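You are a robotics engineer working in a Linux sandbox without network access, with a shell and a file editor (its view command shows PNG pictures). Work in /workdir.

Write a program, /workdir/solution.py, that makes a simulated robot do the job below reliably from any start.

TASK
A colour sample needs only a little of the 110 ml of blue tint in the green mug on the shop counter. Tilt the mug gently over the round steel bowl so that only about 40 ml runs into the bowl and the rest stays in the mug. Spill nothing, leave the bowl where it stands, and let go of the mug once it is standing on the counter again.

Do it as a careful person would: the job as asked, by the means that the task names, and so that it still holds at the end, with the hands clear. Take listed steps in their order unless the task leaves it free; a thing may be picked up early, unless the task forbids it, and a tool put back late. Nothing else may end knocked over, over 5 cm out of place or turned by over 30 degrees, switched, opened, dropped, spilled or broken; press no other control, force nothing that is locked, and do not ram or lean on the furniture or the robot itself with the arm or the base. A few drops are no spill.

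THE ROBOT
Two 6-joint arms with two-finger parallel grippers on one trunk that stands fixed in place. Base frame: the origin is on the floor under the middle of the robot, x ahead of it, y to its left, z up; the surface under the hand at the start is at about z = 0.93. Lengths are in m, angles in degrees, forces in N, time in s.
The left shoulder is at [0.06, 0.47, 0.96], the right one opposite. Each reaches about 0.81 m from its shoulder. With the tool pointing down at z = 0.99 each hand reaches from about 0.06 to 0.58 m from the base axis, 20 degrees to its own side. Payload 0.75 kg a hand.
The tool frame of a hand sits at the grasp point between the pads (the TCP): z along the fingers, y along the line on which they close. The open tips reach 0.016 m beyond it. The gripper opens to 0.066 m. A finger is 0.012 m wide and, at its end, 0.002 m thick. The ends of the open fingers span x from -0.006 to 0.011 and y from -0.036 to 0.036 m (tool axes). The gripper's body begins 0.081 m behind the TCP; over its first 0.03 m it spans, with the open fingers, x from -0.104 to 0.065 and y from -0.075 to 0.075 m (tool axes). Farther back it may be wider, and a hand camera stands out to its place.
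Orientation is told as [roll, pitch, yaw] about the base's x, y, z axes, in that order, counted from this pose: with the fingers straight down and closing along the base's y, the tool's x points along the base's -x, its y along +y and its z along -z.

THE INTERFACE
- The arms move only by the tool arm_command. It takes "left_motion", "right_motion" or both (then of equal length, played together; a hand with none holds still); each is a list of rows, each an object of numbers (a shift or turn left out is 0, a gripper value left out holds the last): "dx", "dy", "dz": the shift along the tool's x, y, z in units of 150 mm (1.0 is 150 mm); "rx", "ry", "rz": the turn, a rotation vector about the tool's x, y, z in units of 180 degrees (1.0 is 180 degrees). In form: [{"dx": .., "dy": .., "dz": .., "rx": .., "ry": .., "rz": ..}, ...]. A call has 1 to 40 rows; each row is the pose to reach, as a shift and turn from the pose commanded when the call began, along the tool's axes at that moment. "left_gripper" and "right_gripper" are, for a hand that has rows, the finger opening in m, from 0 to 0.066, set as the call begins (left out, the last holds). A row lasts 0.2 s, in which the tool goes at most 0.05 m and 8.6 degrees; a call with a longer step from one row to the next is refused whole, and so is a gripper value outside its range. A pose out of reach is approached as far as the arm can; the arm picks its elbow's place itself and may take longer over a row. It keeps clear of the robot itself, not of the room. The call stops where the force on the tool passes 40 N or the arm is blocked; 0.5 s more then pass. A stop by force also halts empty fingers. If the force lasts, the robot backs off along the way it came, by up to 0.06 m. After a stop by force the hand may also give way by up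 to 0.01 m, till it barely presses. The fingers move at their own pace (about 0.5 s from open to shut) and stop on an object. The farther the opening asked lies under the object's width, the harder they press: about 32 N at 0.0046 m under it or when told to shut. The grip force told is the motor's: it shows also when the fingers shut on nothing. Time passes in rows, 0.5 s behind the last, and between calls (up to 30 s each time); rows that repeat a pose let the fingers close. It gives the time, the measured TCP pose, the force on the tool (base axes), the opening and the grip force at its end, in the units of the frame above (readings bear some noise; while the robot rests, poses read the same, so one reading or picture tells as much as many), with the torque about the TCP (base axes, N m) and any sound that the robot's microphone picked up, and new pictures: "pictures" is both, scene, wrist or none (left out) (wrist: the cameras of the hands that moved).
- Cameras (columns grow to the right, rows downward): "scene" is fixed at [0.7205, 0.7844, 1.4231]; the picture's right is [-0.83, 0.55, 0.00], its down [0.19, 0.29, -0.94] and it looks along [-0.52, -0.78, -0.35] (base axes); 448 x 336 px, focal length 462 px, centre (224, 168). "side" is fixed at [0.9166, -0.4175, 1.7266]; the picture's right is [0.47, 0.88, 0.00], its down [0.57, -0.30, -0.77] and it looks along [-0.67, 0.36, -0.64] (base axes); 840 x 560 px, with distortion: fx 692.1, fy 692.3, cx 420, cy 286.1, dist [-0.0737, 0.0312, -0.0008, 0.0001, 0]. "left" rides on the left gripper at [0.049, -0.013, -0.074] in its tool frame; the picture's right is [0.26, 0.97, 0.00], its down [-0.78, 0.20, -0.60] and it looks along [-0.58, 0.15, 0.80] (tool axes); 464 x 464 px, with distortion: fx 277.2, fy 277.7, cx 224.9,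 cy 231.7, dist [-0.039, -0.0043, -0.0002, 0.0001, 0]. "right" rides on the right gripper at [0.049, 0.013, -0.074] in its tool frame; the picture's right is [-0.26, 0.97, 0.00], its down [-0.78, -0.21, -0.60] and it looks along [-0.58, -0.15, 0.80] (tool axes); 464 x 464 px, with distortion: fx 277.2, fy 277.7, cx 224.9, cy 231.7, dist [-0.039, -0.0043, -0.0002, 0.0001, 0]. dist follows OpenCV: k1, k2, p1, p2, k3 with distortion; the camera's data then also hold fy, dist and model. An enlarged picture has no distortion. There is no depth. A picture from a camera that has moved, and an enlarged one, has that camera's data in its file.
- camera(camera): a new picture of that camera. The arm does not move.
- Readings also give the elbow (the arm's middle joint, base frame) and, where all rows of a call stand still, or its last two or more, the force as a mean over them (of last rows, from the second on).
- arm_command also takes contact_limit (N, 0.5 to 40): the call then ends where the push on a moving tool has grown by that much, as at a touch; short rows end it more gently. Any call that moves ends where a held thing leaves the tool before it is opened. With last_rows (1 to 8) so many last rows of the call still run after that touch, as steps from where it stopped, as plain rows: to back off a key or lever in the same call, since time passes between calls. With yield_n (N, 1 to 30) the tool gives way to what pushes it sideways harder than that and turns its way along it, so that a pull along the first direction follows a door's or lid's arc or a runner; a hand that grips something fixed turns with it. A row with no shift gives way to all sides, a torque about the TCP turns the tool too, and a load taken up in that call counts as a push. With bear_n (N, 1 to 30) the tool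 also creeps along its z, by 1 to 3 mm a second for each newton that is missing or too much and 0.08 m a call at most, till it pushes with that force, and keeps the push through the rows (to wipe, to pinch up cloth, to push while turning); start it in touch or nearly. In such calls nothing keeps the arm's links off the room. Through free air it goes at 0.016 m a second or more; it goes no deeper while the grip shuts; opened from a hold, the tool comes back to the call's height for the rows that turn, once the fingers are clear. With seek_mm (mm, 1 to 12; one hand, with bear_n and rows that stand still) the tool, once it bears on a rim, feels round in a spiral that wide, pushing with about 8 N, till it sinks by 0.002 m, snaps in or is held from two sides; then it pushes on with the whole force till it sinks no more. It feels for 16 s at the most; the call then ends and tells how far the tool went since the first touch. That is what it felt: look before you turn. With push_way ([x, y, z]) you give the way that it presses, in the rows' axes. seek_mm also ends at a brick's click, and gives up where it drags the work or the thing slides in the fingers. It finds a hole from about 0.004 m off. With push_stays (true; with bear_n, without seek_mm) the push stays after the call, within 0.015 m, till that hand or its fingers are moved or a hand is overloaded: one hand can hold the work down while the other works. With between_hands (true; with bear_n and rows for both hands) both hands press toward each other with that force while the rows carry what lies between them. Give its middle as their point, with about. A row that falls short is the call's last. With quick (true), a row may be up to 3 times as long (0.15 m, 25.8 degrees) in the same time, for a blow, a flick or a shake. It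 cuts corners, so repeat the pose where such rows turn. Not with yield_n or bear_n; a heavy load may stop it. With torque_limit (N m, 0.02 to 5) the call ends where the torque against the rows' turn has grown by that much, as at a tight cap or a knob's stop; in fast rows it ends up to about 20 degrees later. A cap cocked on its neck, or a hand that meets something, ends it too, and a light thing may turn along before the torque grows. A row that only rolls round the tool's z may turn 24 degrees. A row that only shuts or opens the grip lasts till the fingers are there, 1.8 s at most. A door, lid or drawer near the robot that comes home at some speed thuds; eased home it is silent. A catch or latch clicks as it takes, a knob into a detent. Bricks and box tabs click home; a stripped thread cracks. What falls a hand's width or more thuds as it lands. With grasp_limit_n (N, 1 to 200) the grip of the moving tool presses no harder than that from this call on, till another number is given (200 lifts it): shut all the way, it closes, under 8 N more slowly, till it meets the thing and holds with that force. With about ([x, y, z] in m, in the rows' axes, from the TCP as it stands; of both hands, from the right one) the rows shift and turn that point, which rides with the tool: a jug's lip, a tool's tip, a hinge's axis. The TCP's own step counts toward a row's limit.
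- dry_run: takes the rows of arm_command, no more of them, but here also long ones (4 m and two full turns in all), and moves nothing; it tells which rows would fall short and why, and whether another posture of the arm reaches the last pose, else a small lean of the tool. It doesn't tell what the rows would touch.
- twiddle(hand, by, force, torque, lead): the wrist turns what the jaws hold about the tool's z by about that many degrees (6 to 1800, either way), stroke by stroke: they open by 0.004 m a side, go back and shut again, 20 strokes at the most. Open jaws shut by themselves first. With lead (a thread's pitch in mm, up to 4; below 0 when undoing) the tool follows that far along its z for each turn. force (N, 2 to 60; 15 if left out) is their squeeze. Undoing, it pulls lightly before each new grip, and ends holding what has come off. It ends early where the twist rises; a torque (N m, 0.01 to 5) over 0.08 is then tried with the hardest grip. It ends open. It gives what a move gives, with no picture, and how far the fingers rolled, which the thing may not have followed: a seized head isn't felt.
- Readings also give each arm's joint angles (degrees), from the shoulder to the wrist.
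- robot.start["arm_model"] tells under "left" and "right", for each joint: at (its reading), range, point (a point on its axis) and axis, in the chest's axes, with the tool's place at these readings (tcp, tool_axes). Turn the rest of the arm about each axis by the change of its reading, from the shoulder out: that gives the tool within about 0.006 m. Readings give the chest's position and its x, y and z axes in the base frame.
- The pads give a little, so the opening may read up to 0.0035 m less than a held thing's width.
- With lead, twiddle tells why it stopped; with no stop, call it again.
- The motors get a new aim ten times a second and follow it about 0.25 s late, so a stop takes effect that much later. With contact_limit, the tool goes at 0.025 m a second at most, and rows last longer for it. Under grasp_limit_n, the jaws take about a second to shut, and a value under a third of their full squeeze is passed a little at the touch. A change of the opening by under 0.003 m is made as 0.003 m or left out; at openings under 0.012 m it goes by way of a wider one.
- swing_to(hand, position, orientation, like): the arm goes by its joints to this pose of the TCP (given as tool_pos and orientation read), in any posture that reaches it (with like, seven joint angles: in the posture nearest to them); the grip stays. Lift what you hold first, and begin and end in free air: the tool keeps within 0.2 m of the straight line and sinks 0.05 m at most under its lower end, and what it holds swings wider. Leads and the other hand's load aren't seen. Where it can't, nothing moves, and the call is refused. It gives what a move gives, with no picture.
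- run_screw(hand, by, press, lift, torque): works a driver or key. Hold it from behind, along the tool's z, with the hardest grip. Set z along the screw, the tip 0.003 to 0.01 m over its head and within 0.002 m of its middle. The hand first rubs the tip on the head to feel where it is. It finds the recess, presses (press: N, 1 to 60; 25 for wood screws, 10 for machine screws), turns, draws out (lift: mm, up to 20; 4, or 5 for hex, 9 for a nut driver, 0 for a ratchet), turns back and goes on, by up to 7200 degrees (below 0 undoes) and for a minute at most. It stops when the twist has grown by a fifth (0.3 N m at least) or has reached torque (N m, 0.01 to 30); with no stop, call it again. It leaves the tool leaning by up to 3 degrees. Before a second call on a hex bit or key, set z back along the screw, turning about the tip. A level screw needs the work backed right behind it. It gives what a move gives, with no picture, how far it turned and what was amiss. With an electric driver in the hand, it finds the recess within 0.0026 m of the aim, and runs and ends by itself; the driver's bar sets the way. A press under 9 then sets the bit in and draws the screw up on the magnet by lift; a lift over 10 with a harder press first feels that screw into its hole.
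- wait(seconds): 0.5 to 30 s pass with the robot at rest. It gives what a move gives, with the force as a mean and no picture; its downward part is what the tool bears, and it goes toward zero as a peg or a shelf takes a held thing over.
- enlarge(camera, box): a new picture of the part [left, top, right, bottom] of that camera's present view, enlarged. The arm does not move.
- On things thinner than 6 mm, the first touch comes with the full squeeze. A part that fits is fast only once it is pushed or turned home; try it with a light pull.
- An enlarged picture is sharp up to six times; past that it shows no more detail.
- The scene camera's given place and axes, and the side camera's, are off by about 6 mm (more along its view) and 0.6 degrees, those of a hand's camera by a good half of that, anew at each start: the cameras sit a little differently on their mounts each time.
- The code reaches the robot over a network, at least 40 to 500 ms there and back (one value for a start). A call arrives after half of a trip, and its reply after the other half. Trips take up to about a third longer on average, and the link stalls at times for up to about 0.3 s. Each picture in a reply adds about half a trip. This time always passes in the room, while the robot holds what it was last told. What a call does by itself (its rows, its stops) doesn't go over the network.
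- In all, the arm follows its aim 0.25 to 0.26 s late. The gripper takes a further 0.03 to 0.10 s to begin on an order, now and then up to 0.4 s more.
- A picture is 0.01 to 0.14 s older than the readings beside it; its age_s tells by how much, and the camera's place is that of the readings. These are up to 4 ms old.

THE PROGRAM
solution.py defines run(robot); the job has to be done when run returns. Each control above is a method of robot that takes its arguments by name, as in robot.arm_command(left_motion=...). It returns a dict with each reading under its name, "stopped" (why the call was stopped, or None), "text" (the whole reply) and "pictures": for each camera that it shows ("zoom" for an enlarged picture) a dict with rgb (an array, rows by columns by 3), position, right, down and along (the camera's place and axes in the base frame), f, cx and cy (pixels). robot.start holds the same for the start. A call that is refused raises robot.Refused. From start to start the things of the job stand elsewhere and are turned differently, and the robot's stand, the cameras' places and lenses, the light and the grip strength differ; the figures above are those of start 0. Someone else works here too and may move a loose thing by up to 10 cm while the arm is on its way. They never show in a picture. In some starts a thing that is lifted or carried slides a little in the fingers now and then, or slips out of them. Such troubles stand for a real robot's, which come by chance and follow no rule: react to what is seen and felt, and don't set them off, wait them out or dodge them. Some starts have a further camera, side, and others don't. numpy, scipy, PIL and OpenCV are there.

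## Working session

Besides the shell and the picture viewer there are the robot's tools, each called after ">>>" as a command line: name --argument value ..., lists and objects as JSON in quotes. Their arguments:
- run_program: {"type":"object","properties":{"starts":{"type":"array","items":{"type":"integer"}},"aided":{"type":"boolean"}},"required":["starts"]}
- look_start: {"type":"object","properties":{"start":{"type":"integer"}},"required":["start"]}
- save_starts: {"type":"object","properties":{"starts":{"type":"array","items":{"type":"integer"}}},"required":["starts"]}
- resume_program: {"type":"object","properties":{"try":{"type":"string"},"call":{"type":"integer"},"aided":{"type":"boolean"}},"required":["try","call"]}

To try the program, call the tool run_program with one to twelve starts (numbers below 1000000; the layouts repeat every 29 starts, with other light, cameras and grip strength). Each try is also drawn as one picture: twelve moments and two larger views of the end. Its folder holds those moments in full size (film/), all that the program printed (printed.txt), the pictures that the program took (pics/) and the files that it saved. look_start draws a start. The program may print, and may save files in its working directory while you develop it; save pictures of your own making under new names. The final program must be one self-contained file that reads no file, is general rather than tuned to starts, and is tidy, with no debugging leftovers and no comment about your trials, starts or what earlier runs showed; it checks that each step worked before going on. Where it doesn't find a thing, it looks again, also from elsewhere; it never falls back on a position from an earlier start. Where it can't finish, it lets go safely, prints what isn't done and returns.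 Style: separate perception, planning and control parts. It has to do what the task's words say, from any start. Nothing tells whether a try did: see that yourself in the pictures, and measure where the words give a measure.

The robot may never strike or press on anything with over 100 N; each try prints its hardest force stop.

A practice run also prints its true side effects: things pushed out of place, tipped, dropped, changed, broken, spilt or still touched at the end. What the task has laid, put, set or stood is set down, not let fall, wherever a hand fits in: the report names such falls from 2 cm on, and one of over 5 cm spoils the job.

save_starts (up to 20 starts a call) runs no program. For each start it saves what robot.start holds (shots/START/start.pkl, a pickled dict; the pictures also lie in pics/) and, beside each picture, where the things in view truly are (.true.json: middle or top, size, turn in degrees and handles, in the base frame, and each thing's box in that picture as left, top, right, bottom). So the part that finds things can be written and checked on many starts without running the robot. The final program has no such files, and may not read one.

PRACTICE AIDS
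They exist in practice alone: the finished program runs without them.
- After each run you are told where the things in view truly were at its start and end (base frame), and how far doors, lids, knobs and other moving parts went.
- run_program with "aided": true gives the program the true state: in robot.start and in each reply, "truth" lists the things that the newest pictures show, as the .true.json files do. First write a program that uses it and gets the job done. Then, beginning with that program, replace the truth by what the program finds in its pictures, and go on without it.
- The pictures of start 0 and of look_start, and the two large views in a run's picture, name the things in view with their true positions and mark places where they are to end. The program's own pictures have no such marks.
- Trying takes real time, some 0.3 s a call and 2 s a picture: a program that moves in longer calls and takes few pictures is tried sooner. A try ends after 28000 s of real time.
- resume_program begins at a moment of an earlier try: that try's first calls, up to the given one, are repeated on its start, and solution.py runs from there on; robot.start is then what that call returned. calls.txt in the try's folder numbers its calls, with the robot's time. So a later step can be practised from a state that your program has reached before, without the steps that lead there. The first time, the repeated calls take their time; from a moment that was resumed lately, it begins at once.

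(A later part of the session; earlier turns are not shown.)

```bash
cd /workdir; cat src/b_perception.py
```

```text
# --------------------------------------------------------------------------
# Perception
# --------------------------------------------------------------------------

# Corners of a finger's outline in the tool frame, y counted from its pad.
FINGER_OUTLINE = np.array([[0.0131, 0.0149, -0.010], [0.0092, -0.0003, 0.0158],
                           [-0.0008, -0.0006, 0.0151], [-0.0173, 0.004, -0.030]])


class View:
    """A picture with its camera."""

    def __init__(self, picture):
        self.rgb = np.asarray(picture["rgb"], np.float32)
        self.size = np.array(self.rgb.shape[1::-1])
        self.pose = frame(picture["position"], unit(np.array(picture["along"])), np.array(picture["right"]))
        self.focal = np.array([picture["f"], picture.get("fy") or picture["f"]])
        self.centre = np.array([picture["cx"], picture["cy"]])
        self.lens = np.zeros(5) if picture.get("dist") is None else np.array(picture["dist"])

    @property
    def position(self):
        return self.pose[:3, 3]

    def distort(self, ideal):
        x, y = ideal[..., 0], ideal[..., 1]
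        k1, k2, p1, p2, k3 = self.lens
        r2 = np.minimum(x * x + y * y, 2.0)
        gain = 1 + r2 * (k1 + r2 * (k2 + r2 * k3))
        return np.stack([x * gain + 2 * p1 * x * y + p2 * (r2 + 2 * x * x),
                         y * gain + 2 * p2 * x * y + p1 * (r2 + 2 * y * y)], axis=-1)

    def project(self, points):
        local = (points - self.position) @ self.pose[:3, :3]
        return self.distort(local[..., :2] / np.maximum(local[..., 2:], 1e-3)) * self.focal + self.centre

    def rays(self, pixels):
        ideal = seen = (pixels - self.centre) / self.focal
        for _ in range(6):
            ideal = ideal + seen - self.distort(ideal)
        return unit(np.concatenate([ideal, np.ones_like(ideal[..., :1])], axis=-1) @ self.pose[:3, :3].T)

    def on_plane(self, rays, point, normal):
        return self.position + rays * ((point - self.position) @ normal / (rays @ normal))[..., None]

    def scale(self, point):
        """Pixels per metre at that point."""
        return self.focal[0] / max((point - self.position) @ self.pose[:3, 2], 1e-3)

    def shows(self, pixels):
        return np.all((pixels > 2) & (pixels < self.size - 3), axis=-1)


def sample(image, pixels):
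    grid = pixels.reshape(len(pixels), -1, 2).astype(np.float32) - 0.5
    values = cv2.remap(image, grid[..., 0], grid[..., 1], cv2.INTER_LINEAR, borderMode=cv2.BORDER_REPLICATE)
    return values.reshape(pixels.shape[:-1] + image.shape[2:])


def gradients(image, blur):
    smooth = cv2.GaussianBlur(image, (0, 0), blur)
    return cv2.Sobel(smooth, cv2.CV_32F, 1, 0) / 8, cv2.Sobel(smooth, cv2.CV_32F, 0, 1) / 8


def outward_normals(loop):
    """Of a closed curve of pixels that runs along the first axis."""
    along = np.roll(loop, -1, axis=0) - np.roll(loop, 1, axis=0)
    normals = unit(along[..., ::-1] * [1, -1] + 1e-9)
    return normals * np.sign(np.sum((loop - loop.mean(axis=0)) * normals, axis=(0, -1)))[..., None]


def find_edges(view, image, pixels, normals, reach, order=1, share=1.0):
    """Along each normal, a rise (order 1) or a ridge (order 2), and its strength.

    Of those with at least `share` of the strongest one's strength, the outermost is taken.
    """
    steps = np.arange(-reach - 4, reach + 4.01, 0.5)
    profiles = sample(image, pixels[:, None] + steps[:, None] * normals[:, None])
    response = gaussian_filter1d(profiles, 2, axis=1, order=order) * (2 if order == 1 else -4)
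    peaks = response * ((response == maximum_filter1d(response, 3, axis=1)) & (np.abs(steps) <= reach))
    best = len(steps) - 1 - (peaks >= share * peaks.max(axis=1, keepdims=True))[:, ::-1].argmax(axis=1)
    before, peak, after = (response[np.arange(len(best)), np.clip(best + k, 0, len(steps) - 1)] for k in (-1, 0, 1))
    between = np.clip(0.25 * (before - after) / np.minimum(before - 2 * peak + after, -1e-9), -0.5, 0.5)
    found = pixels + (steps[best] + between)[:, None] * normals
    return found, peaks[np.arange(len(best)), best] * view.shows(found)


def camera_offset(view, pictures):
    """How far a hand camera truly is from its given place, in its own axes, told by the open fingers' outline.

    `view` is the camera in the tool's frame.  Edges that show in none of the pictures do not count.
    """
    points, ahead = [], []
    for side in (-1, 1):
        corners = (FINGER_OUTLINE + [0, WIDE_OPEN / 2, 0]) * [1, side, 1]
        for first, second, count in zip(corners, corners[1:], (10, 5, 10)):
            points.append(first + np.linspace(0.15, 0.85, count)[:, None] * (second - first))
            ahead.append(points[-1] + 0.01 * (second - first))
    points = np.vstack(points)
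    along = unit(view.project(np.vstack(ahead)) - view.project(points))[:, None]
    best = np.zeros(3)
    for step, count, blur in ((0.001, 9, 2.0), (0.0003, 5, 1.0)):
        offsets = best + np.mgrid[(slice(-count, count + 1),) * 3].reshape(3, -1).T * step * [1, 1, 1.8]
        pixels = view.project(points - (offsets @ view.pose[:3, :3].T)[:, None])
        scores = 0.0
        for rgb in pictures:
            dx, dy = (sample(slope, pixels) for slope in gradients(np.log(rgb + 20), blur))
            across = np.abs(dx * along[..., 1] - dy * along[..., 0]).max(axis=-1)
            lengthwise = np.abs(dx * along[..., 0] + dy * along[..., 1]).max(axis=-1)
            edge = np.maximum(across - 2 * lengthwise, 0)
            scores += (edge / (edge + 0.04)).mean(axis=1)
        best = offsets[scores.argmax()]
    return best


def fit_curves(view, curves, finders, sways, reach, slack=0.9):
    """Fit closed curves to edges that lie up to `reach` pixels off.

    `curves` gives their points for a vector of values, which are expected within `sways` of zero.
    Returns the values and, for each curve, the share of it that was seen within `slack` pixels.
    """
    sways, values = np.array(sways), np.zeros(len(sways))
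    for search in np.geomspace(max(reach, 6), 2.5, 4):
        matches = []
        for points, finder in zip(curves(values), finders):
            pixels = view.project(points)
            normals = outward_normals(pixels)
            found, good = finder(view, points, pixels, normals, search)
            if good.sum() < 12:
                return values, [0.0] * len(finders)
            matches.append((good, found[good], normals[good]))
        spread = max(search / 6, 0.4)

        def misses(trial):
            return [np.sum((view.project(points[good]) - found) * normals, axis=1)
                    for points, (good, found, normals) in zip(curves(trial), matches)]

        def residuals(trial):
            off = np.concatenate(misses(trial)) / spread
            return np.concatenate([np.sign(off) * np.sqrt(np.log1p(off ** 2)), 2 * trial / sways])

        values = least_squares(residuals, values, x_scale=sways, method="lm").x
    return values, [np.sum(np.abs(off) < slack) / len(match[0]) for off, match in zip(misses(values), matches)]


def greenness(view):
    red, green, blue = np.moveaxis(view.rgb, -1, 0)
    return (green - (red + blue) / 2) / (cv2.GaussianBlur(green, (0, 0), 3) + 25)


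def mug_edges(view, points, pixels, normals, reach):
    """Where the white lining meets the green glaze."""
    found, strength = find_edges(view, greenness(view), pixels, normals, reach)
    lining = sample(view.rgb, found - 2.5 * normals)
    return found, (strength > 0.025) & (lining.min(axis=1) > 0.62 * lining.max(axis=1)) & (lining.max(axis=1) > 40)


def bowl_edges(view, points, pixels, normals, reach):
    """The bright ridge of the steel rim, with grey inside it."""
    found, strength = find_edges(view, np.log(view.rgb.min(axis=2) + 20), pixels, normals, reach, order=2)
    inside = sample(view.rgb, found - 5 * normals)
    return found, (strength > 0.015) & (np.ptp(inside, axis=1) < 0.35 * inside.max(axis=1) + 5)


def mug_outline():
    ring = circle(1.0, 200)
    return ring * (MUG_RIM_RADIUS + MUG_OVAL[0] * np.cos(np.radians(2 * (bearing(ring) - MUG_OVAL[1]))))[:, None]


@dataclass(eq=False)
class Vessel:
    """How a vessel's rim looks, and how high it is when the vessel stands on the counter."""
    name: str
    radius: float
    rim_z: float
    outline: np.ndarray
    edges: callable


MUG = Vessel("mug", MUG_RIM_RADIUS, COUNTER_Z + MUG_HEIGHT, mug_outline(), mug_edges)
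BOWL = Vessel("bowl", BOWL_RIM_RADIUS, COUNTER_Z + BOWL_HEIGHT, circle(BOWL_RIM_RADIUS, 200), bowl_edges)


def ring_candidates(view, vessel):
    """Middles of level rings of the vessel's size and height that are white or grey inside, the likeliest first."""
    step = 0.002
    size = int(vessel.radius / step) + 6
    offsets = np.mgrid[-size:size + 1, -size:size + 1] * step
    distance, double_angle = np.hypot(*offsets), 2 * np.arctan2(*offsets)
    ring = np.exp(-((distance - vessel.radius) / 0.004) ** 2)
    disc = 1.0 * (distance < vessel.radius - 0.008)
    area = np.mgrid[0.14:0.74:step, -0.7:0.7:step, 0:1][..., 0].transpose(1, 2, 0)
    found = []
    for height in vessel.rim_z + np.linspace(-0.03, 0.03, 5):
        points = area + height * UP
        pixels = view.project(points)
        top = sample(view.rgb, pixels)
        shown = view.shows(pixels) & (angle_between(view.position - points, UP) < 72)
        dx, dy = gradients(np.log(top + 20), 1.0)
        edges = ((dx + 1j * dy) ** 2).sum(axis=2)
        edges *= shown / (np.abs(edges) + 0.001)
        roundness = (cv2.filter2D(edges.real, -1, ring * np.cos(double_angle))
                     + cv2.filter2D(edges.imag, -1, ring * np.sin(double_angle))) / ring.sum()
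        grey = shown * np.interp(np.ptp(top, axis=2) / (top.max(axis=2) + 15), [0.25, 0.45], [1, 0])
        scores = roundness * cv2.filter2D(grey, -1, disc / disc.sum())
        peaks = (scores == maximum_filter(scores, 25)) & (scores > 0.3)
        found += zip(scores[peaks], points[peaks])
    best = []
    for _, point in sorted(found, key=lambda entry: -entry[0]):
        if all(angle_between(point - view.position, other - view.position) > 4 for other in best):
            best.append(point)
    return best[:3]


def fit_rim(view, vessel, guess, reach, sway, least=0.3, slack=0.9):
    """The vessel's pose, up to `reach` from the guess and leaning by about `sway`.

    None if less than the share `least` of its rim shows.
    """
    values, (seen,) = fit_curves(view, lambda trial: [transform(nudged(guess, trial), vessel.outline)], [vessel.edges],
                                 [0.05] * 3 + [sway] * 2, reach * view.scale(guess[:3, 3]), slack)
    return nudged(guess, values) if seen > least else None


@dataclass
class Sighting:
    """Where a camera saw a standing vessel's rim.  Its distance is far surer than its bearing."""
    camera: np.ndarray
    place: np.ndarray
    raw_place: np.ndarray     # as seen, which is steadier for telling a move


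def sighting_of(view, vessel, rim):
    """The sighting with the camera's lean taken out.  None if the vessel would not look so on the counter."""
    sight = Rotation.from_rotvec(np.cross(rim[:3, 2], UP)).apply(rim[:3, 3] - view.position)
    drop = view.position[2] - vessel.rim_z
    if angle_between(rim[:3, 2], UP) > 12 or abs(sight[2] + drop) > 0.035:
        return None
    if np.linalg.norm(sight[:2]) > drop:
        sight = np.sqrt(max(sight @ sight - drop ** 2, 0)) * level(bearing(sight))
    return Sighting(view.position, (view.position + sight) * [1, 1, 0] + vessel.rim_z * UP, rim[:3, 3])


def fuse(sightings):
    """The place that best agrees with sightings from different sides."""
    ways = [level(bearing(sighting.place - sighting.camera)) for sighting in sightings]
    weights = [np.eye(3) + 10 * np.outer(way, way) for way in ways]
    return np.linalg.solve(sum(weights), sum(weight @ seen.place for weight, seen in zip(weights, sightings)))


def find_handle(view, mug):
    """The mug's pose turned so that x points to the handle.  None if no handle shows."""
    red, green, blue = np.moveaxis(view.rgb, -1, 0)
    glaze = np.clip(8 * (green - np.maximum(red, blue)) / (green + 25), 0, 1)
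    turns = np.arange(0.0, 360.0, 2.0)
    pixels = view.project(transform(mug @ turn("z", turns), HANDLE_LINE[:4]))
    found = sample(glaze, pixels) * view.shows(pixels)
    scores = (found - (np.roll(found, 9, axis=0) + np.roll(found, -9, axis=0)) / 2).mean(axis=1)
    scores = gaussian_filter1d(scores, 2, mode="wrap")
    return mug @ turn("z", turns[scores.argmax()]) if scores.max() > 0.4 else None


def counter_edge(view, mug):
    """The x up to which the counter's even brown is seen to run from a standing mug toward the robot."""
    counter = frame(mug[:3, 3] - MUG_HEIGHT * mug[:3, 2], mug[:3, 2], level(0.0))
    points = np.mgrid[-0.05:-0.2:-0.002, -0.15:0.15:0.002, 0:1][..., 0].transpose(1, 2, 0)
    pixels = view.project(transform(counter, points))
    red, green, blue = np.moveaxis(sample(cv2.GaussianBlur(view.rgb, (0, 0), 1), pixels), -1, 0)
    even = maximum_filter(np.hypot(*gradients(np.log((green + 20) / (red + 20)), 0.7)), 5) < 0.045
    bare = view.shows(pixels) & (red > green) & (red > blue + 3) & even
    return mug[0, 3] + points[np.append(bare[:-1].mean(axis=1) < 0.35, True).argmax(), 0, 0]


# The tint's surface is told by its normal `up` and its `head`, the height over the lowest point of the inner rim.

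def tint_volume(tilt, head):
    across = np.linspace(-0.995, 0.995, 200)
    tilt, head = np.radians(tilt)[..., None], np.asarray(head)[..., None]
    column = MUG_DEPTH + (head - (1 + across) * MUG_BORE * np.sin(tilt)) / np.cos(tilt)
    return 1e6 * np.pi * MUG_BORE ** 2 * np.average(column.clip(0), axis=-1, weights=np.sqrt(1 - across ** 2))


def head_for(volume, tilt):
    heads = np.linspace(-0.09, 0.03, 241)
    return np.interp(volume, tint_volume(tilt, heads), heads)


def tilt_for(volume, head):
    tilts = np.arange(86.0, 19.0, -0.5)
    return np.interp(volume, tint_volume(tilts, head), tilts)


def tint_edge(mug, up, head, count=240):
    """Where the surface meets the wall."""
    ring = circle(MUG_BORE, count)
    slope = up @ mug[:3, :3]
    rise = np.asarray(head)[..., None] - MUG_BORE * np.hypot(*slope[:2]) - ring @ slope
    return transform(mug, ring + (rise / slope[2])[..., None] * UP)


def shows_inside(view, mug, points):
    """Whether points of the inner wall show through the mug's mouth."""
    centre, axis = mug[:3, 3], mug[:3, 2]
    mouth = np.linalg.norm(view.on_plane(points - view.position, centre, axis) - centre, axis=-1)
    return (mouth < MUG_BORE - 0.001) & (np.abs((centre - points) @ axis - MUG_DEPTH / 2) < MUG_DEPTH / 2 - 0.004)


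def past_finger(view, mug, tool, opening, points):
    """Whether points show clear of the finger that is in the mug."""
    side = np.sign((mug - tool)[:3, 3] @ tool[:3, 1])
    edge = transform(tool, (FINGER_OUTLINE[:2] + [0, opening / 2, 0]) * [1, side, 1]) - view.position
    normal = unit(np.cross(*edge))
    return unit(points - view.position) @ normal * np.sign(normal @ tool[:3, 0]) > 0.03


def lining_shade(view):
    """High on the white lining, low on the dark blue tint."""
    return view.rgb[..., :2].mean(axis=2) - 0.5 * view.rgb[..., 2]


def likeliest_head(view, mug, up, heads, shows):
    points = tint_edge(mug, up, heads, 480).swapaxes(0, 1)
    pixels = view.project(points)
    normals = outward_normals(pixels)
    dx, dy = (sample(slope, pixels) for slope in gradients(np.log(lining_shade(view).clip(0) + 8), 2.5))
    rise = dx * normals[..., 0] + dy * normals[..., 1] - 2 * np.abs(dx * normals[..., 1] - dy * normals[..., 0])
    return heads[(rise.clip(0, 0.1) * shows(points)).sum(axis=0).argmax()]


def fit_standing_tint(view, mug):
    """The pose of a standing mug whose rim was found, and the volume in it.  None if no edge of tint shows."""
    shade = lining_shade(view)

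    def shows(points):
        return shows_inside(view, mug, points)

    def edges(view, points, pixels, normals, reach):
        found, strength = find_edges(view, shade, pixels, normals, reach, share=0.4)
        darker = sample(shade, found - 3 * normals) < 0.85 * sample(shade, found + 3 * normals)
        return found, (strength > 1) & darker & shows(points)

    def curves(values):
        pose = nudged(mug, values)
        return transform(pose, MUG.outline), tint_edge(pose, pose[:3, 2], head + values[5])

    head = likeliest_head(view, mug, mug[:3, 2], np.arange(-MUG_DEPTH, -0.03, 0.0005), shows)
    for reach in (24, 12):
        values, seen = fit_curves(view, curves, [mug_edges, edges], [0.05] * 3 + [5.0] * 2 + [0.05], reach)
        mug, head = nudged(mug, values), head + values[5]
    return (mug, float(tint_volume(0.0, head))) if seen[1] > 0.3 else None


def fit_tilted_tint(view, mug, tool, opening, up, sway, heads):
    """The surface in a held mug: its normal, within about `sway` of `up`, and its head.  None if no edge shows."""
    shade = np.log(lining_shade(view).clip(0) + 8)

    def shows(points):
        return shows_inside(view, mug, points) & past_finger(view, mug, tool, opening, points)

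    def edges(view, points, pixels, normals, reach):
        found, strength = find_edges(view, shade, pixels, normals, reach, share=0.6)
        darker = sample(shade, found + 4 * normals) - sample(shade, found - 4 * normals) > 0.15
        return found, (strength > 0.02) & darker & shows(points)

    def surface(values):
        return (turn("x", values[1]) @ turn("y", values[2]))[:3, :3] @ up, head + values[0]

    head = likeliest_head(view, mug, up, heads, shows)
    values, (seen,) = fit_curves(view, lambda trial: [tint_edge(mug, *surface(trial), 900)], [edges],
                                 [0.05, sway, sway], 14)
    return surface(values) if seen > 0.01 else None
```

```bash
cd /workdir; cat src/c_planning.py
```

```text
# --------------------------------------------------------------------------
# Planning
# --------------------------------------------------------------------------

GRIP_LEAN = 24.0              # of the fingers along the wall, so that the camera looks into the mug
GRIP_DEPTH = 0.0175           # a deeper pinch wedges on the curved wall and turns the mug
LEAST_DEPTH = 0.024           # of the fingertips below the rim, for a safe hold
HANDLE_GAP = 52.0             # least angle from the handle to the fingers or the lip
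LIFT = 0.025
BOWL_CLEARANCE = 0.028
BOWL_GAP = 0.135              # least distance from the bowl's axis to a place for the mug
CLUTTER_HEIGHT = 0.13         # of unknown things farther back on the counter
FREE_BEHIND = 0.06            # how far behind the mug's axis low parts of the hand may freely go
EASY_REACH = 0.37             # x from which nearer places gain nothing
EDGE_GAP = 0.052               # least distance from the counter's edge to the mug's axis
GOOD_MARGIN = 12.0
AZIMUTHS = np.arange(0.0, 360.0, 10.0)
LIP_WORTH = {155.0: 1.0, 170.0: 0.95, 140.0: 0.92, 125.0: 0.78, 185.0: 0.75}    # by the angle from the fingers
INSET_WORTH = {0.0: 1.0, 0.012: 0.88, 0.024: 0.7}
RELAY_WORTH = 0.65
SAFE_HEAD = -0.011            # of the tint as the mug arrives over the bowl
POUR_HEAD = 0.0025            # from which the tint runs

HAND_POINTS = np.array(
    [[x, y, z] for x in (-0.02, 0.02) for y in (-0.075, 0.075) for z in (-0.081, -0.11)]
    + [[-0.115, y, z] for y in (-0.025, 0.025) for z in (-0.081, -0.145)]
    + [[0.065, 0.0, -0.081], [0.0, 0.0, 0.016]])
MUG_POINTS = np.vstack([circle(MUG_RADIUS, 12, -depth) for depth in np.linspace(0, MUG_HEIGHT, 5)] + [HANDLE_LINE])


@dataclass
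class Stance:
    """A way to pour: the lip's bearing on the mug and in the room, and its offset from the bowl's middle."""
    lip: float
    heading: float
    inset: np.ndarray


@dataclass
class Plan:
    """Which arm takes the mug with which hold; it pours, or stands the mug at the pose `relay`."""
    score: float
    arm: Kinematics
    hold: np.ndarray
    relay: np.ndarray = None


def pour_tilts(volume, rest):
    """From a tilt at which the tint lies well back from the lip to one that leaves less than the rest."""
    return np.linspace(tilt_for(volume, SAFE_HEAD), tilt_for(rest, POUR_HEAD) + 3, 5)


def wall_hold(arm, angle):
    """The tool's pose on the mug at this angle from the handle: one finger inside, the camera over the opening."""
    return (turn("z", angle) @ shift([0.035, 0.0, -GRIP_DEPTH]) @ turn("z", 90 * arm.sign)
            @ turn("y", -GRIP_LEAN) @ turn("x", 180))


def backed_off(tool, distance=0.07):
    return tool @ shift(-distance * UP)


def standing(place, heading):
    return shift(place * [1, 1, 0] + (COUNTER_Z + MUG_HEIGHT) * UP) @ turn("z", heading)


def lifted(mug):
    return shift(LIFT * UP) @ mug


def lookout(arm, target):
    """A high pose with the arm drawn in, from which the fingers do not hide the target."""
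    joints = np.array([arm.sign * bearing(target - arm.shoulder), -38.0, 88.0, 0.0, 80.0, -14.0])
    for _ in range(3):
        sight = target - transform(arm.pose(joints), np.array([0.049, 0.0, -0.074]))[0]
        joints[4] = np.clip(angle_between(sight, UP) + 16.0 - joints[1] - joints[2], 20, 120)
    return arm.pose(joints)


def overlooks(arm, centre):
    """Poses from which the camera looks down into the mug past the fingertips, the best first."""
    outward = bearing(centre - arm.shoulder)
    slants, rolls = np.meshgrid([6.0, 14.0, 22.0, 30.0], np.arange(-180.0, 180.0, 30.0))
    tools = (shift(centre) @ turn("z", outward) @ turn("y", -slants.ravel()) @ shift(0.2 * UP)
             @ turn("z", rolls.ravel()) @ turn("y", -19.0) @ turn("x", 180) @ shift([-0.049, 0.0, 0.074]))
    margins = arm.margin(tools[:, None])
    order = np.argsort(0.4 * slants.ravel() + 0.01 * np.abs(rolls.ravel()) - margins.clip(max=GOOD_MARGIN))
    return [tools[index] for index in order if margins[index] > 0]


def rise_needed(mugs, hold, bowl, beside):
    """How far each pose of the held mug must rise to keep mug and hand off the bowl and the height `beside` it."""
    points = transform(mugs, np.vstack([MUG_POINTS, transform(hold, HAND_POINTS)]))
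    beyond = np.linalg.norm(points[..., :2] - bowl[:2], axis=-1) - BOWL_RADIUS
    floor = np.interp(beyond, [0.015, 0.035], [bowl[2] + BOWL_CLEARANCE, beside])
    return (floor - points[..., 2]).max(axis=-1)


def pouring(stance, tilt, hold, bowl):
    """The mug's poses with its lip over the bowl, as low as is safe."""
    mugs = (shift(bowl + stance.inset) @ turn("z", stance.heading) @ turn("y", tilt)
            @ shift([-MUG_RADIUS, 0, 0]) @ turn("z", -stance.lip))
    return shift(rise_needed(mugs, hold, bowl, bowl[2] - 0.01)[..., None] * UP) @ mugs


def spin_and_tip(mug):
    """A pose's turn about the vertical, and the rotation vector that then tips it, in the turned axes."""
    tip = Rotation.from_rotvec(np.cross(UP, mug[:3, 2]) / np.sinc(angle_between(UP, mug[:3, 2]) / 180))
    spin = bearing(tip.inv().apply(mug[:3, 0]))
    return spin, turn("z", -spin)[:3, :3] @ tip.as_rotvec()


def carry(arm, hold, start, goal, bowl, count=36):
    """The joint margin and the mug's poses on a way that rises over the bowl.

    Away from the bowl the mug is kept low and upright as far as the arm can, so that a slip does no harm.
    """
    backward = start[2, 3] > goal[2, 3]
    low, high = (goal, start) if backward else (start, goal)
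    (low_spin, low_tip), (high_spin, high_tip) = spin_and_tip(low), spin_and_tip(high)
    way, short = (high - low)[:3, 3], wrap(high_spin - low_spin)
    share = np.linspace(0, 1, count)[:, None]
    fade = np.minimum(1, 6 * np.minimum(share, 1 - share))
    open_share = 1 - BOWL_GAP / max(np.linalg.norm(way[:2]), BOWL_GAP)
    best = None
    for flat_share in open_share * np.array([1.0, 0.6, 0.0]):
        late = np.clip((share - flat_share) / (1 - flat_share), 0, 1)
        tips = shift(np.zeros((count, 3)))
        tips[:, :3, :3] = Rotation.from_rotvec((1 - late) * low_tip + late * high_tip).as_matrix()
        line = shift(low[:3, 3] + way * np.hstack([share, share, late]))
        for swing in (short, short - np.copysign(360, short)):
            mugs = line @ turn("z", low_spin + swing * share[:, 0]) @ tips
            rise = np.maximum(rise_needed(mugs, hold, bowl, min(low[2, 3] - MUG_HEIGHT, COUNTER_Z + LIFT)), 0)[:, None]
            rise = np.maximum(rise, fade * gaussian_filter1d(maximum_filter1d(rise, 5, axis=0), 1.2, axis=0))
            mugs = shift(rise * UP) @ mugs
            margin = arm.margin(arm.leaned_into_reach(mugs @ hold))
            if not best or margin > best[0] + 1 and (best[0] <= 0 or swing == short):
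                best = margin, mugs[::-1] if backward else mugs
        if best[0] > GOOD_MARGIN / 3:
            break
    return best


def grip_scores(arm, tools, place, bowl):
    """How well the hand reaches these poses on a standing mug, and leaves them, with room to spare."""
    hand = transform(tools, HAND_POINTS)
    low = hand[..., 2] < COUNTER_Z + CLUTTER_HEIGHT
    overhang = np.where(low, hand[..., 0] - place[0], 0).max(axis=-1)
    bowl_gap = np.where(low, np.linalg.norm(hand[..., :2] - bowl[:2], axis=-1), 1).min(axis=-1) - BOWL_RADIUS
    margin = arm.margin(np.stack([backed_off(tools), tools, lifted(tools)], axis=-3))
    return np.minimum.reduce([margin, 500 * (FREE_BEHIND - overhang) + GOOD_MARGIN, 500 * (bowl_gap - 0.025)])


def stance_scores(arm, hold, bowl, tilts, slack=0.0):
    """The stances that pass no joint limit by more than `slack`, the best first, each with its score."""
    found = []
    for opposite, lip_worth in LIP_WORTH.items():
        lip = wrap(bearing(hold[:3, 3]) - arm.sign * opposite)
        if abs(lip) < HANDLE_GAP:
            continue
        for length, inset_worth in INSET_WORTH.items():
            inset = length * level(bearing(arm.shoulder - bowl)) - arm.miss
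            margins = slack + arm.margin(pouring(Stance(lip, AZIMUTHS[:, None], inset), tilts, hold, bowl) @ hold)
            scores = margins.clip(max=GOOD_MARGIN) * lip_worth * inset_worth + 0.05 * margins
            found += [(score, Stance(lip, heading, inset)) for score, heading in zip(scores, AZIMUTHS) if score > 0]
            if margins.max() > GOOD_MARGIN:
                break
    return sorted(found, key=lambda entry: -entry[0])


def plan_pour(arm, hold, start, bowl, tilts, slack=0.0):
    """The score and the stance for a mug that is held at `start`, or None."""
    options = []
    for score, stance in stance_scores(arm, hold, bowl, tilts, slack)[:10]:
        margin, _ = carry(arm, hold, start, pouring(stance, tilts[0], hold, bowl), bowl)
        if margin + slack > 0:
            options.append((min(score, margin + 3), stance))
            if margin + 3 >= score:
                break
    return max(options, key=lambda option: option[0], default=None)


def plan_direct(arm, mug, bowl, tilts):
    angles = AZIMUTHS[np.abs(wrap(AZIMUTHS)) >= HANDLE_GAP]
    holds = wall_hold(arm, angles)
    scores = grip_scores(arm, mug @ holds, mug[:3, 3], bowl)
    best = None
    for index in np.argsort(-scores):
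        if scores[index] <= 0 or (best and best.score > min(scores[index], GOOD_MARGIN) - 0.5):
            break
        pour = plan_pour(arm, holds[index], lifted(mug), bowl, tilts)
        if pour and (not best or min(scores[index], pour[0]) > best.score):
            best = Plan(min(scores[index], pour[0]), arm, holds[index])
    return best


def free_places(centre, bowl, edge=np.inf):
    """Places from the mug's toward the bowl's, and before these as far as the counter's edge allows."""
    places = [centre + share * (bowl - centre) * [1, 1, 0] for share in np.linspace(0, 1, 31)]
    front = max(edge + EDGE_GAP, bowl[0] - BOWL_RADIUS, EASY_REACH)
    places += [np.array([front, place[1], place[2]]) for place in places if place[0] > front]
    own = [centre] if np.linalg.norm((centre - bowl)[:2]) > BOWL_RADIUS + MUG_RADIUS + 0.015 else []
    return own + [place for place in places if np.linalg.norm((place - bowl)[:2]) > BOWL_GAP]


def handle_room(place, headings, bowl):
    tips = place + HANDLE_REACH * level(headings)
    return 500 * (np.linalg.norm((tips - bowl)[..., :2], axis=-1) - BOWL_RADIUS - 0.02)


def plan_relay(arms, mug, bowl, edge, tilts):
    """A move of the mug after which one of the arms can pour."""
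    places, heading = free_places(mug[:3, 3], bowl, edge), bearing(mug[:3, 0])
    angles = [angle for angle in AZIMUTHS if abs(wrap(angle)) >= HANDLE_GAP]
    reach = {arm: np.array([grip_scores(arm, standing(place, AZIMUTHS) @ wall_hold(arm, 0), place, bowl)
                            for place in places]) for arm in arms}

    def reach_by_heading(arm, angle):
        return np.roll(reach[arm], -round(angle / AZIMUTHS[1]), axis=1)

    onward = np.full((len(places), len(AZIMUTHS)), -np.inf)
    for arm in arms:
        for angle in angles if reach[arm].max() > 0 else []:
            for score, _ in stance_scores(arm, wall_hold(arm, angle), bowl, tilts)[:1]:
                onward = np.maximum(onward, reach_by_heading(arm, angle).clip(max=score))
    onward = np.minimum(onward, [handle_room(place, AZIMUTHS, bowl) for place in places])
    candidates = []
    for arm in arms:
        for angle in angles:
            hold = wall_hold(arm, angle)
            pick = min(grip_scores(arm, mug @ hold, mug[:3, 3], bowl), GOOD_MARGIN)
            scores = np.minimum(onward, reach_by_heading(arm, angle)).clip(max=pick)
            scores *= 1 - np.abs(wrap(AZIMUTHS - heading)) / 1000
            place, end = np.unravel_index(scores.argmax(), scores.shape)
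            if pick > 0 and scores[place, end] > 0:
                candidates.append(Plan(scores[place, end], arm, hold, standing(places[place], AZIMUTHS[end])))
    for plan in sorted(candidates, key=lambda entry: -entry.score)[:12]:
        margin, _ = carry(plan.arm, plan.hold, lifted(mug), lifted(plan.relay), bowl)
        if margin > 0 and any(plan_direct(arm, plan.relay, bowl, tilts) for arm in arms):
            return replace(plan, score=min(plan.score, margin + 3))
    return None


def plan_job(arms, mug, bowl, edge, tilts, relay_worth):
    """The next pick: straight to the pour where that leaves room at the joints, else by way of a nearer place."""
    plans = [plan for plan in (plan_direct(arm, mug, bowl, tilts) for arm in arms) if plan]
    if not any(plan.score > GOOD_MARGIN * relay_worth for plan in plans):
        relay = plan_relay(arms, mug, bowl, edge, tilts)
        plans += [replace(relay, score=relay.score * relay_worth)] if relay else []
    return max(plans, key=lambda plan: plan.score, default=None)


def plan_set_down(arm, hold, start, home, near, bowl):
    """A pose for the mug between its home and the bowl that the hand reaches, as close as may be to `near`."""
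    options = []
    turns = wrap(AZIMUTHS)
    for place in free_places(home[:3, 3], bowl):
        mugs = shift(place - home[:3, 3]) @ home @ turn("z", turns)
        headings = bearing(mugs[:, :3, 0])
        scores = np.minimum(grip_scores(arm, mugs @ hold, place, bowl), handle_room(place, headings, bowl))
        costs = (200 * np.linalg.norm((place - near[:3, 3])[:2]) + np.abs(wrap(headings - spin_and_tip(near)[0])) / 10
                 - scores.clip(max=2))
        options += [(cost, mug) for cost, score, mug in zip(costs, scores, mugs) if score > -3]
    for _, mug in sorted(options, key=lambda option: option[0])[:30]:
        if carry(arm, hold, start, lifted(mug), bowl)[0] > min(arm.margin((start @ hold)[None]), 0) - 3:
            return mug
    return home
```

```bash
cd /workdir; cat src/d_control.py; cat dev/trace.py dev/e11.py dev/lg.py dev/lip.py
```

```text
# --------------------------------------------------------------------------
# Control: one arm with its gripper and camera
# --------------------------------------------------------------------------

JOINT_FRICTION = np.array([0.2, 0.6, 0.35, 0.25, 0.25, 0.25])    # degrees by which each joint sticks

LEAST_AIM = np.array([-np.inf, -np.inf, 19.0, -np.inf, 4.0, -np.inf])    # keeps elbow and wrist from flipping
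EMPTY_OPENING = 0.002

# Paces, in metres and degrees a row.
BRISK = (0.028, 5.5)
STEADY = (0.014, 3.5)
CAREFUL = (0.008, 1.5)
GENTLE = (0.006, 0.7)


def straight(start, goal, count=12):
    share = np.linspace(0, 1, count)[:, None]
    spin = Rotation.from_matrix(goal[:3, :3] @ start[:3, :3].T).as_rotvec()
    poses = shift((1 - share) * start[:3, 3] + share * goal[:3, 3])
    poses[:, :3, :3] = Rotation.from_rotvec(share * spin).as_matrix() @ start[:3, :3]
    return poses


def resample(path, knots, at):
    return np.column_stack([np.interp(at, knots, column) for column in path.T])


def rows_between(poses, pace):
    """How many rows each step of a path takes at this pace."""
    turns = Rotation.from_matrix(poses[:-1, :3, :3]).inv() * Rotation.from_matrix(poses[1:, :3, :3])
    return np.maximum(np.linalg.norm(np.diff(poses[:, :3, 3], axis=0), axis=1) / pace[0],
                      np.degrees(turns.magnitude()) / pace[1])


class Hand:
    """An arm with its gripper and camera.  Its aim leads the wanted pose by the soft joints' sag and friction."""

    def __init__(self, robot, side):
        self.robot, self.side = robot, side
        self.arm = Kinematics(robot.start, side)
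        self.read(robot.start)
        self.aim = self.joints
        self.drift = np.zeros(6)         # which way each joint last moved
        self.lost_lead = np.zeros(6)     # what a stop has taken out of the aim
        self.camera = View(robot.start["pictures"][side])
        self.camera.pose = np.linalg.inv(self.pose) @ self.camera.pose
        self.finger_pictures = [self.camera.rgb]
        self.mount_error = np.zeros(3)
        self.hold = None                 # the tool's pose on the mug while it has the mug
        self.home = None                 # the pose in which that mug stood, as this hand measured it
        self.at_mug = False

    def read(self, reply):
        self.pose, self.opening = pose_from_reading(reply, self.side), reply[self.side + "_width"]

    @property
    def joints(self):
        return self.arm.joints(self.pose)

    @property
    def mug(self):
        return self.pose @ np.linalg.inv(self.hold)

    # Moving

    def play(self, aims, opening=None):
        """Send aims for the joints as rows, with more between them where a step would be too long."""
        path = np.vstack([self.aim, aims])
        knots = np.concatenate([[0], np.cumsum(np.ceil(rows_between(self.arm.pose(path), (0.046, 8.0)) + 1e-6))])
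        aims = resample(path, knots, np.arange(1, knots[-1] + 1))
        for first in range(0, len(aims), 40):
            batch, lead = aims[first:first + 40], self.aim - self.joints
            steps = np.linalg.inv(self.arm.pose(self.aim)) @ self.arm.pose(batch)
            rows = np.hstack([steps[:, :3, 3] / 0.15, Rotation.from_matrix(steps[:, :3, :3]).as_rotvec() / np.pi])
            order = {self.side + "_motion": [dict(zip(("dx", "dy", "dz", "rx", "ry", "rz"), row))
                                             for row in rows.tolist()]}
            if opening is not None:
                order[self.side + "_gripper"] = opening
            try:
                reply = self.robot.arm_command(**order)
            except self.robot.Refused as refusal:
                raise Trouble(f"a move of the {self.side} arm was refused: {refusal}") from refusal
            self.read(reply)
            self.aim = batch[-1]
            if reply["stopped"]:
                self.aim, self.drift, self.lost_lead = self.joints, np.zeros(6), self.lost_lead + lead
                raise Trouble(f"the {self.side} arm was stopped: {reply['stopped']}")
            self.lost_lead = np.zeros(6)

    def track(self, path, pace, opening=None, longest=16, unload=False):
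        """Follow a path of joint angles in pieces, each with a soft start and end and a fresh measure of the sag.

        With `unload` the lead fades, so that the counter takes over the weight.
        """
        knots = np.concatenate([[0], np.cumsum(rows_between(self.arm.pose(path), pace) + 1e-6)])
        ends = np.linspace(0, knots[-1], int(knots[-1] / longest) + 2)
        for begin, end in zip(ends, ends[1:]):
            count = int(end - begin) + (12 if unload else 4)
            speed = np.minimum(np.minimum(np.arange(1, count + 1), np.arange(count, 0, -1)), 3)
            share = np.concatenate([[0], np.cumsum(speed) / speed.sum()])
            wanted = resample(path, knots, begin + share * (end - begin))
            wanted += (self.joints - wanted[0]) * (1 - share[:, None])
            sag = self.aim - self.joints - JOINT_FRICTION * self.drift + self.lost_lead
            aims = []
            for before, joints, done in zip(wanted, wanted[1:], share[1:]):
                self.drift = np.clip(self.drift + (joints - before) / 0.15, -1, 1)
                aims.append(joints + sag * (1 - done * unload) + JOINT_FRICTION * self.drift)
            self.play(np.maximum(aims, LEAST_AIM), opening)
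            if rows_between(np.array([self.pose, self.arm.pose(wanted[-1])]), (0.08, 25.0))[0] > 1:
                raise Trouble(f"the {self.side} arm did not follow")

    def follow(self, poses, pace, **options):
        self.track(np.unwrap(self.arm.joints(self.arm.leaned_into_reach(poses)), period=360, axis=0), pace, **options)

    def move(self, pose, pace, **options):
        self.follow(straight(self.pose, pose), pace, **options)

    def swing(self, pose, **options):
        """Go through free air by the joints, unless the hand is there already."""
        goal = self.arm.joints(pose)
        if np.abs(goal - self.joints).max() > 2.5 or options:
            self.track(np.linspace(self.joints, goal, 20), BRISK, longest=34, **options)

    def grip(self, opening):
        self.play(np.tile(self.aim + self.lost_lead, (5, 1)), opening)

    # Looking

    def take(self, picture):
        """The picture as a view.  Its camera's place also tells where the hand has settled."""
        view = View(picture)
        self.pose = view.pose @ np.linalg.inv(self.camera.pose)
        view.pose = view.pose @ shift(self.mount_error)
        return view

    def look(self):
        """The camera's whole picture.  The first ones with open fingers also tell how the camera is mounted."""
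        picture = self.robot.camera(camera=self.side)["pictures"][self.side]
        if self.opening > WIDE_OPEN - 0.001 and len(self.finger_pictures) < 6:
            self.finger_pictures.append(View(picture).rgb)
            self.mount_error = camera_offset(self.camera, self.finger_pictures)
        return self.take(picture)

    def look_closely(self, rim, radius):
        """An enlarged picture of this much round a rim's middle, as far as that is in view."""
        points = transform(np.linalg.inv(self.pose) @ rim, circle(radius, 12))
        pixels = self.camera.project(points - self.camera.pose[:3, :3] @ self.mount_error)
        low = np.clip(pixels.min(axis=0), 0, self.camera.size - 40)
        high = np.clip(pixels.max(axis=0), low + 40, self.camera.size)
        box = [int(value) for value in (*low, *high)]
        return self.take(self.robot.enlarge(camera=self.side, box=box)["pictures"]["zoom"])

    def sight(self, vessel, candidate, least=0.55):
        """The sighting of a vessel that stands about there, or None."""
        view = self.look_closely(shift(candidate), 1.5 * vessel.radius)
        sway = 8.0 if angle_between(view.position - candidate, UP) > 25 else 0.5
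        rim = fit_rim(view, vessel, shift(candidate), 0.008, sway, least, 0.9 if vessel is BOWL else 2.0)
        return None if rim is None else sighting_of(view, vessel, rim)

    def find(self, vessel):
        """The sighting of a vessel that stands anywhere in view, or None."""
        sightings = (self.sight(vessel, candidate) for candidate in ring_candidates(self.look(), vessel))
        return next(filter(None, sightings), None)

    def gauge_standing(self):
        """The pose of the mug below the camera, the volume in it and the counter's edge, or None."""
        whole = self.look()
        for candidate in ring_candidates(whole, MUG):
            view = self.look_closely(shift(candidate), HANDLE_REACH + 0.01)
            rim = fit_rim(view, MUG, shift(candidate), 0.008, 0.5, 0.55, slack=2.5)
            if rim is not None and abs(rim[2, 3] - MUG.rim_z) < 0.03:
                mug = find_handle(view, rim)
                tint = None if mug is None else fit_standing_tint(self.look_closely(mug, MUG_RADIUS + 0.008), mug)
                return tint and (*tint, counter_edge(whole, tint[0]))
        return None

    def refit(self, mug, reach, sway):
        """A close picture of the mug and its pose in it; that is None if it is not within `reach` of this one."""
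        view = self.look_closely(mug, MUG_RADIUS + reach)
        return view, fit_rim(view, MUG, mug, reach, sway)

    # Handling the mug

    def pick(self, mug, hold):
        """Steer the fingers over the wall by sight, pinch it and lift."""
        self.swing(lifted(backed_off(mug @ hold)), opening=WALL_OPENING)
        self.at_mug = True
        for step, reach in enumerate((0.025, 0.012, 0.01, 0.008, 0.008, 0.008)):
            _, mug = self.refit(mug, reach, 3.0)
            if mug is None:
                raise Trouble("the mug is no longer where the hand was going")
            goal = mug @ hold
            if np.linalg.norm((goal - self.pose)[:3, 3]) < (0.002 if step < 4 else 0.004):
                break
            self.move(goal if step else backed_off(goal, 0.045), CAREFUL)
        else:
            raise Trouble("the fingers did not get round the mug's wall")
        self.grip(0.0)
        if not EMPTY_OPENING < self.opening < 0.013:
            raise Trouble("the fingers did not close on the mug's wall")
        self.home, self.hold = mug, np.linalg.inv(mug) @ self.pose
        self.check_hold()
        for _ in range(2):
            self.move(lifted(self.home) @ self.hold, GENTLE)
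            self.check_hold()

    def check_hold(self):
        """Measure anew how the mug sits in the fingers.  Returns the picture."""
        if self.opening < EMPTY_OPENING:
            self.hold = None
            raise Trouble("the mug has slipped out of the fingers")
        for slide, reach in ((0.0, 0.008), (0.008, 0.016), (0.024, 0.016)):
            view, mug = self.refit(self.mug @ shift(-slide * UP), reach, 6.0)
            if mug is not None:
                self.hold = np.linalg.inv(mug) @ self.pose
                return view
        return view

    def has_slid(self):
        return transform(self.hold, 0.016 * UP[None])[0, 2] > -LEAST_DEPTH

    def bring(self, mugs, pace, **options):
        """Take the held mug through these poses."""
        self.follow(mugs @ self.hold, pace, **options)

    def stand_mug(self, home):
        """Lower the mug till the counter bears it, and let go."""
        self.move(shift(0.01 * UP) @ home @ self.hold, GENTLE)
        goal = shift(-0.003 * UP) @ home @ self.hold
        for _ in range(3):
            self.move(goal, GENTLE, unload=True)
            if self.pose[2, 3] > goal[2, 3] - 0.005:
                break
            goal[2, 3] = self.pose[2, 3] - 0.003
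        self.withdraw()

    def withdraw(self):
        """Open the fingers and draw them off the mug."""
        if self.opening > EMPTY_OPENING:
            self.grip(WALL_OPENING)
        self.hold = None
        clear = backed_off(self.pose)
        self.move(clear, CAREFUL)
        self.at_mug = False
        self.swing(lifted(clear), opening=WIDE_OPEN)


class Meter:
    """Follows the tint in the held mug by its edge on the wall, from a known volume on."""

    TILT_BIAS = 2.4      # by which the edge's shape overstates the tilt

    def __init__(self, hand, volume):
        self.hand, self.volume = hand, volume
        self.hold, self.up = None, UP
        self.up, head = self.measure(3.0, 0.012)
        self.offset = head_for(volume, self.tilt) - head

    def measure(self, sway, reach):
        """The surface's normal and head.  The mug's place in the fingers counts as fixed unless it has jumped."""
        for _ in range(3):
            view = self.hand.check_hold()
            if self.hold is None or rows_between(np.array([self.hold, self.hand.hold]), (0.001, 1.5))[0] > 1:
                self.hold = self.hand.hold
            mug = self.hand.pose @ np.linalg.inv(self.hold)
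            self.tilt = angle_between(self.up, mug[:3, 2])
            heads = head_for(self.volume, self.tilt) + np.arange(-reach, reach, 0.0003)
            surface = fit_tilted_tint(view, mug, self.hand.pose, self.hand.opening, self.up, sway, heads)
            if surface:
                self.tilt = angle_between(surface[0], mug[:3, 2]) - self.TILT_BIAS
                return surface
        raise Trouble("the tint does not show in the held mug")

    def read(self):
        _, head = self.measure(0.01, 0.009)
        self.volume = float(tint_volume(self.tilt, head + self.offset))
        return self.volume


# ---- dev tracing ----
import pickle, traceback
np.set_printoptions(precision=3, suppress=True, linewidth=170)
LOG=[]; STATE={}
class Proxy:
    def __init__(s,r): s.r=r; s.start=r.start; s.Refused=r.Refused
    def __getattr__(s,n):
        f=getattr(s.r,n)
        def g(**k):
            o=f(**k)
            if o.get('time_s') is not None: STATE['t']=o['time_s']
            if 'truth' in o and n in('camera','enlarge'):
                T=o['truth']; STATE['truth']=T['things'] if isinstance(T,dict) else T
            if n=='arm_command':
                for side in('left','right'):
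                    if side+'_motion' in k: STATE['F']=max(STATE.get('F',0),np.linalg.norm(o[side+'_ft_force']))
            return o
        return g
def P(*a): print('%4.0f'%STATE.get('t',0),*a)
def tmug():
    t=[t for t in STATE.get('truth',[]) if t['name']=='mug']; return t[0] if t else None
def keep(tag,v,**k):
    LOG.append(dict(tag=tag,rgb=v.rgb.astype(np.uint8),pose=v.pose,focal=v.focal,centre=v.centre,lens=v.lens,truth=tmug(),t=STATE.get('t'),**k))
def holdtxt(h):
    G=h.hold; r=level(bearing(G[:3,3])); t=np.cross(UP,r)
    return 'r%.1f d%.1f lean %.1f/%.1f az%.0f w%.1f'%(1e3*np.hypot(*G[:2,3]),-1e3*G[2,3],np.degrees(np.arcsin(G[:3,2]@t)),np.degrees(np.arcsin(G[:3,2]@r)),bearing(G[:3,3]),h.opening*1e3)
def wrapm(cls,name,after):
    f=getattr(cls,name)
    def g(*a,**k):
        o=f(*a,**k); after(o,*a,**k); return o
    setattr(cls,name,g)
def _ch(o,h):
    t=tmug(); keep('hold',o,mug=h.mug,tool=h.pose,side=h.side)
    P('  hold',holdtxt(h),'tilt %.1f'%angle_between(h.mug[:3,2],UP),'true',t and t['tilt'],'F%.0f'%STATE.pop('F',0),'q',h.joints.round().astype(int))
wrapm(Hand,'check_hold',_ch)
wrapm(Job,'locate_bowl',lambda o,j:P('bowl',j.bowl,[s.place[:2] for _,s in j.watch.values()]))
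wrapm(Job,'bowl_has_moved',lambda o,j,h:P('bowlcheck same') if o is False else P('BOWL','MOVED' if o else 'HIDDEN',j.bowl))
wrapm(Job,'inspect_mug',lambda o,j,*a:P('mug',o.side,j.mug[:2,3],'hdl %.0f V %.1f rest %.1f'%(bearing(j.mug[:3,0]),j.volume,j.rest)))
wrapm(Job,'plan',lambda o,j:P('plan',o[0].side,'score %.1f az %.0f'%(o[1].score,bearing(o[1].hold[:3,3])),o[1].relay is not None and (o[1].relay[:2,3],round(bearing(o[1].relay[:3,0])))))
wrapm(Job,'stage',lambda o,j,h,t:P('stance lip %.0f heading %.0f inset %.0f'%(wrap(o.lip-bearing(h.hold[:3,3])),o.heading,1e3*np.linalg.norm(o.inset)),t.round()))
def _ms(o,m,sway,reach):
    LOG[-1].update(tag='meter',sway=sway,Vin=m.volume,mhold=m.hold,opening=m.hand.opening,surf=o,mtilt=m.tilt)
wrapm(Meter,'measure',_ms)
wrapm(Meter,'__init__',lambda o,m,*a:P('METER tilt %.1f offset %.1f up'%(m.tilt,m.offset*1e3),np.degrees(m.up[:2]).round(1)))
wrapm(Meter,'read',lambda o,m:P('V %.1f tilt %.1f head %.1f'%(o,m.tilt,1e3*head_for(o,m.tilt))))
_ft=fit_standing_tint
def fit_standing_tint(view,mug):
    g=_ft(view,mug); keep('stand',view,mug=mug,out=g)
    return g
_rf=Hand.refit
def _refit(h,mug,reach,sway):
    v,m=_rf(h,mug,reach,sway)
    if h.hold is None:
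        keep('servo',v,mug=m,guess=mug,tool=h.pose)
        P('  servo',None if m is None else ((m[:3,3]-mug[:3,3])*1e3).round(),None if m is None else 'lean %.1f'%angle_between(m[:3,2],UP),'F%.0f'%STATE.pop('F',0))
    return v,m
Hand.refit=_refit
def run(robot):
    import io,contextlib
    f=io.StringIO(); j=Job(Proxy(robot))
    try:
        with contextlib.redirect_stdout(f): j.run()
    except Exception: f.write(traceback.format_exc())
    open('full.txt','w').write(f.getvalue()); pickle.dump(LOG,open('log.pkl','wb'))
    L=f.getvalue().splitlines(); last=None
    for l in L:
        w=l.split()
        if l[:4].strip().isdigit() and w[1]=='V': last=l; continue
        if l[:4].strip().isdigit() and w[1] not in('mug','plan','stance','BOWL'): continue
        if last: print(last); last=None
        print(l[:130])
_stage=Job.stage
def _stage2(j,h,t):
    STATE['job']=j
    try: o=_stage(j,h,t)
    finally: STATE['job']=None
    keep('other',j.other(h).look(),mug=h.mug,bowl=j.bowl,side=h.side)
    return o
Job.stage=_stage2
_ch2=Hand.check_hold
def _chk(h):
    j=STATE.get('job')
    if j: keep('own',h.look(),mug=h.mug,bowl=j.bowl,side=h.side,tool=h.pose)
    return _ch2(h)
Hand.check_hold=_chk
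_mi=Meter.__init__
def _mi2(m,h,v):
    keep('ownm',h.look(),mug=h.mug,side=h.side,tool=h.pose); _mi(m,h,v)
Meter.__init__=_mi2
import pickle,time,sys
exec(open('/workdir/src/a_geometry.py').read()+open('/workdir/src/b_perception.py').read())
np.set_printoptions(precision=3, suppress=True, linewidth=190)
from mont import mont
def mkview(e):
    v=View.__new__(View); v.rgb=e['rgb'].astype(np.float32); v.size=np.array(v.rgb.shape[1::-1]); v.pose=e['pose']; v.focal=e['focal']; v.centre=e['centre']; v.lens=e['lens']; return v
def load(run): return pickle.load(open(f'/workdir/runs/{run}/log.pkl','rb'))
def draw(view,*ptss):
    im=view.rgb[:,:,::-1].astype(np.uint8).copy()
    for p,col in zip(ptss,((0,0,255),(255,0,255),(255,255,0))):
        for q in p: cv2.circle(im,(int(q[0]),int(q[1])),1,col,-1)
    return im
if __name__=='__main__':
    log=load(sys.argv[1]); idx=[int(a) for a in sys.argv[4:]] or range(len(log))
    mont([draw(mkview(log[i])) for i in idx],int(sys.argv[2]),'/workdir/dev/m1.png',float(sys.argv[3]),[f"{i} {log[i]['tag']}" for i in idx])
from lg import *
import re,glob,json
def tb(run):
    for e in [json.load(open(f)) for f in glob.glob(f'/workdir/runs/{run}/pics/000_*.true.json')]:
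        for t in (e['things'] if isinstance(e,dict) else e):
            if 'bowl' in t['name']: return np.array(t['centre'][:2])
from truth import mugbowl
for run in sorted(r.split('/')[-2] for a in sys.argv[1:] for r in glob.glob(f'/workdir/runs/{a}*/log.pkl')):
    L=[e for e in load(run) if e['tag']=='meter' and e['truth']]
    if not L: continue
    s=int(run.split('start')[1]); b=mugbowl(s%29)[2]
    txt=open(f'/workdir/runs/{run}/full.txt').read(); st=re.findall(r'stance lip (\S+) heading (\S+) inset (\S+)',txt)[-1]
    out=[]
    for e in (L[2],L[-1]):
        mug=e['mug']; ctr=transform(mug,np.array([[0.019,0,-0.0475]]))[0]; err=np.array(e['truth']['centre'])-ctr
        d=-UP+mug[:3,2]*mug[2,2]; lip=mug[:3,3]+unit(d)*MUG_RADIUS+err
        h=level(bearing(mug[:3,2])); o=lip[:2]-b
        out.append('err %s lip-bowl %.0f (ahead %.0f) above %.0f'%((err*1e3).round(),1e3*np.linalg.norm(o),1e3*o@h[:2],1e3*(lip[2]-1)))
    print(run[9:],L[0]['side'][0],st,' | '.join(out))
```

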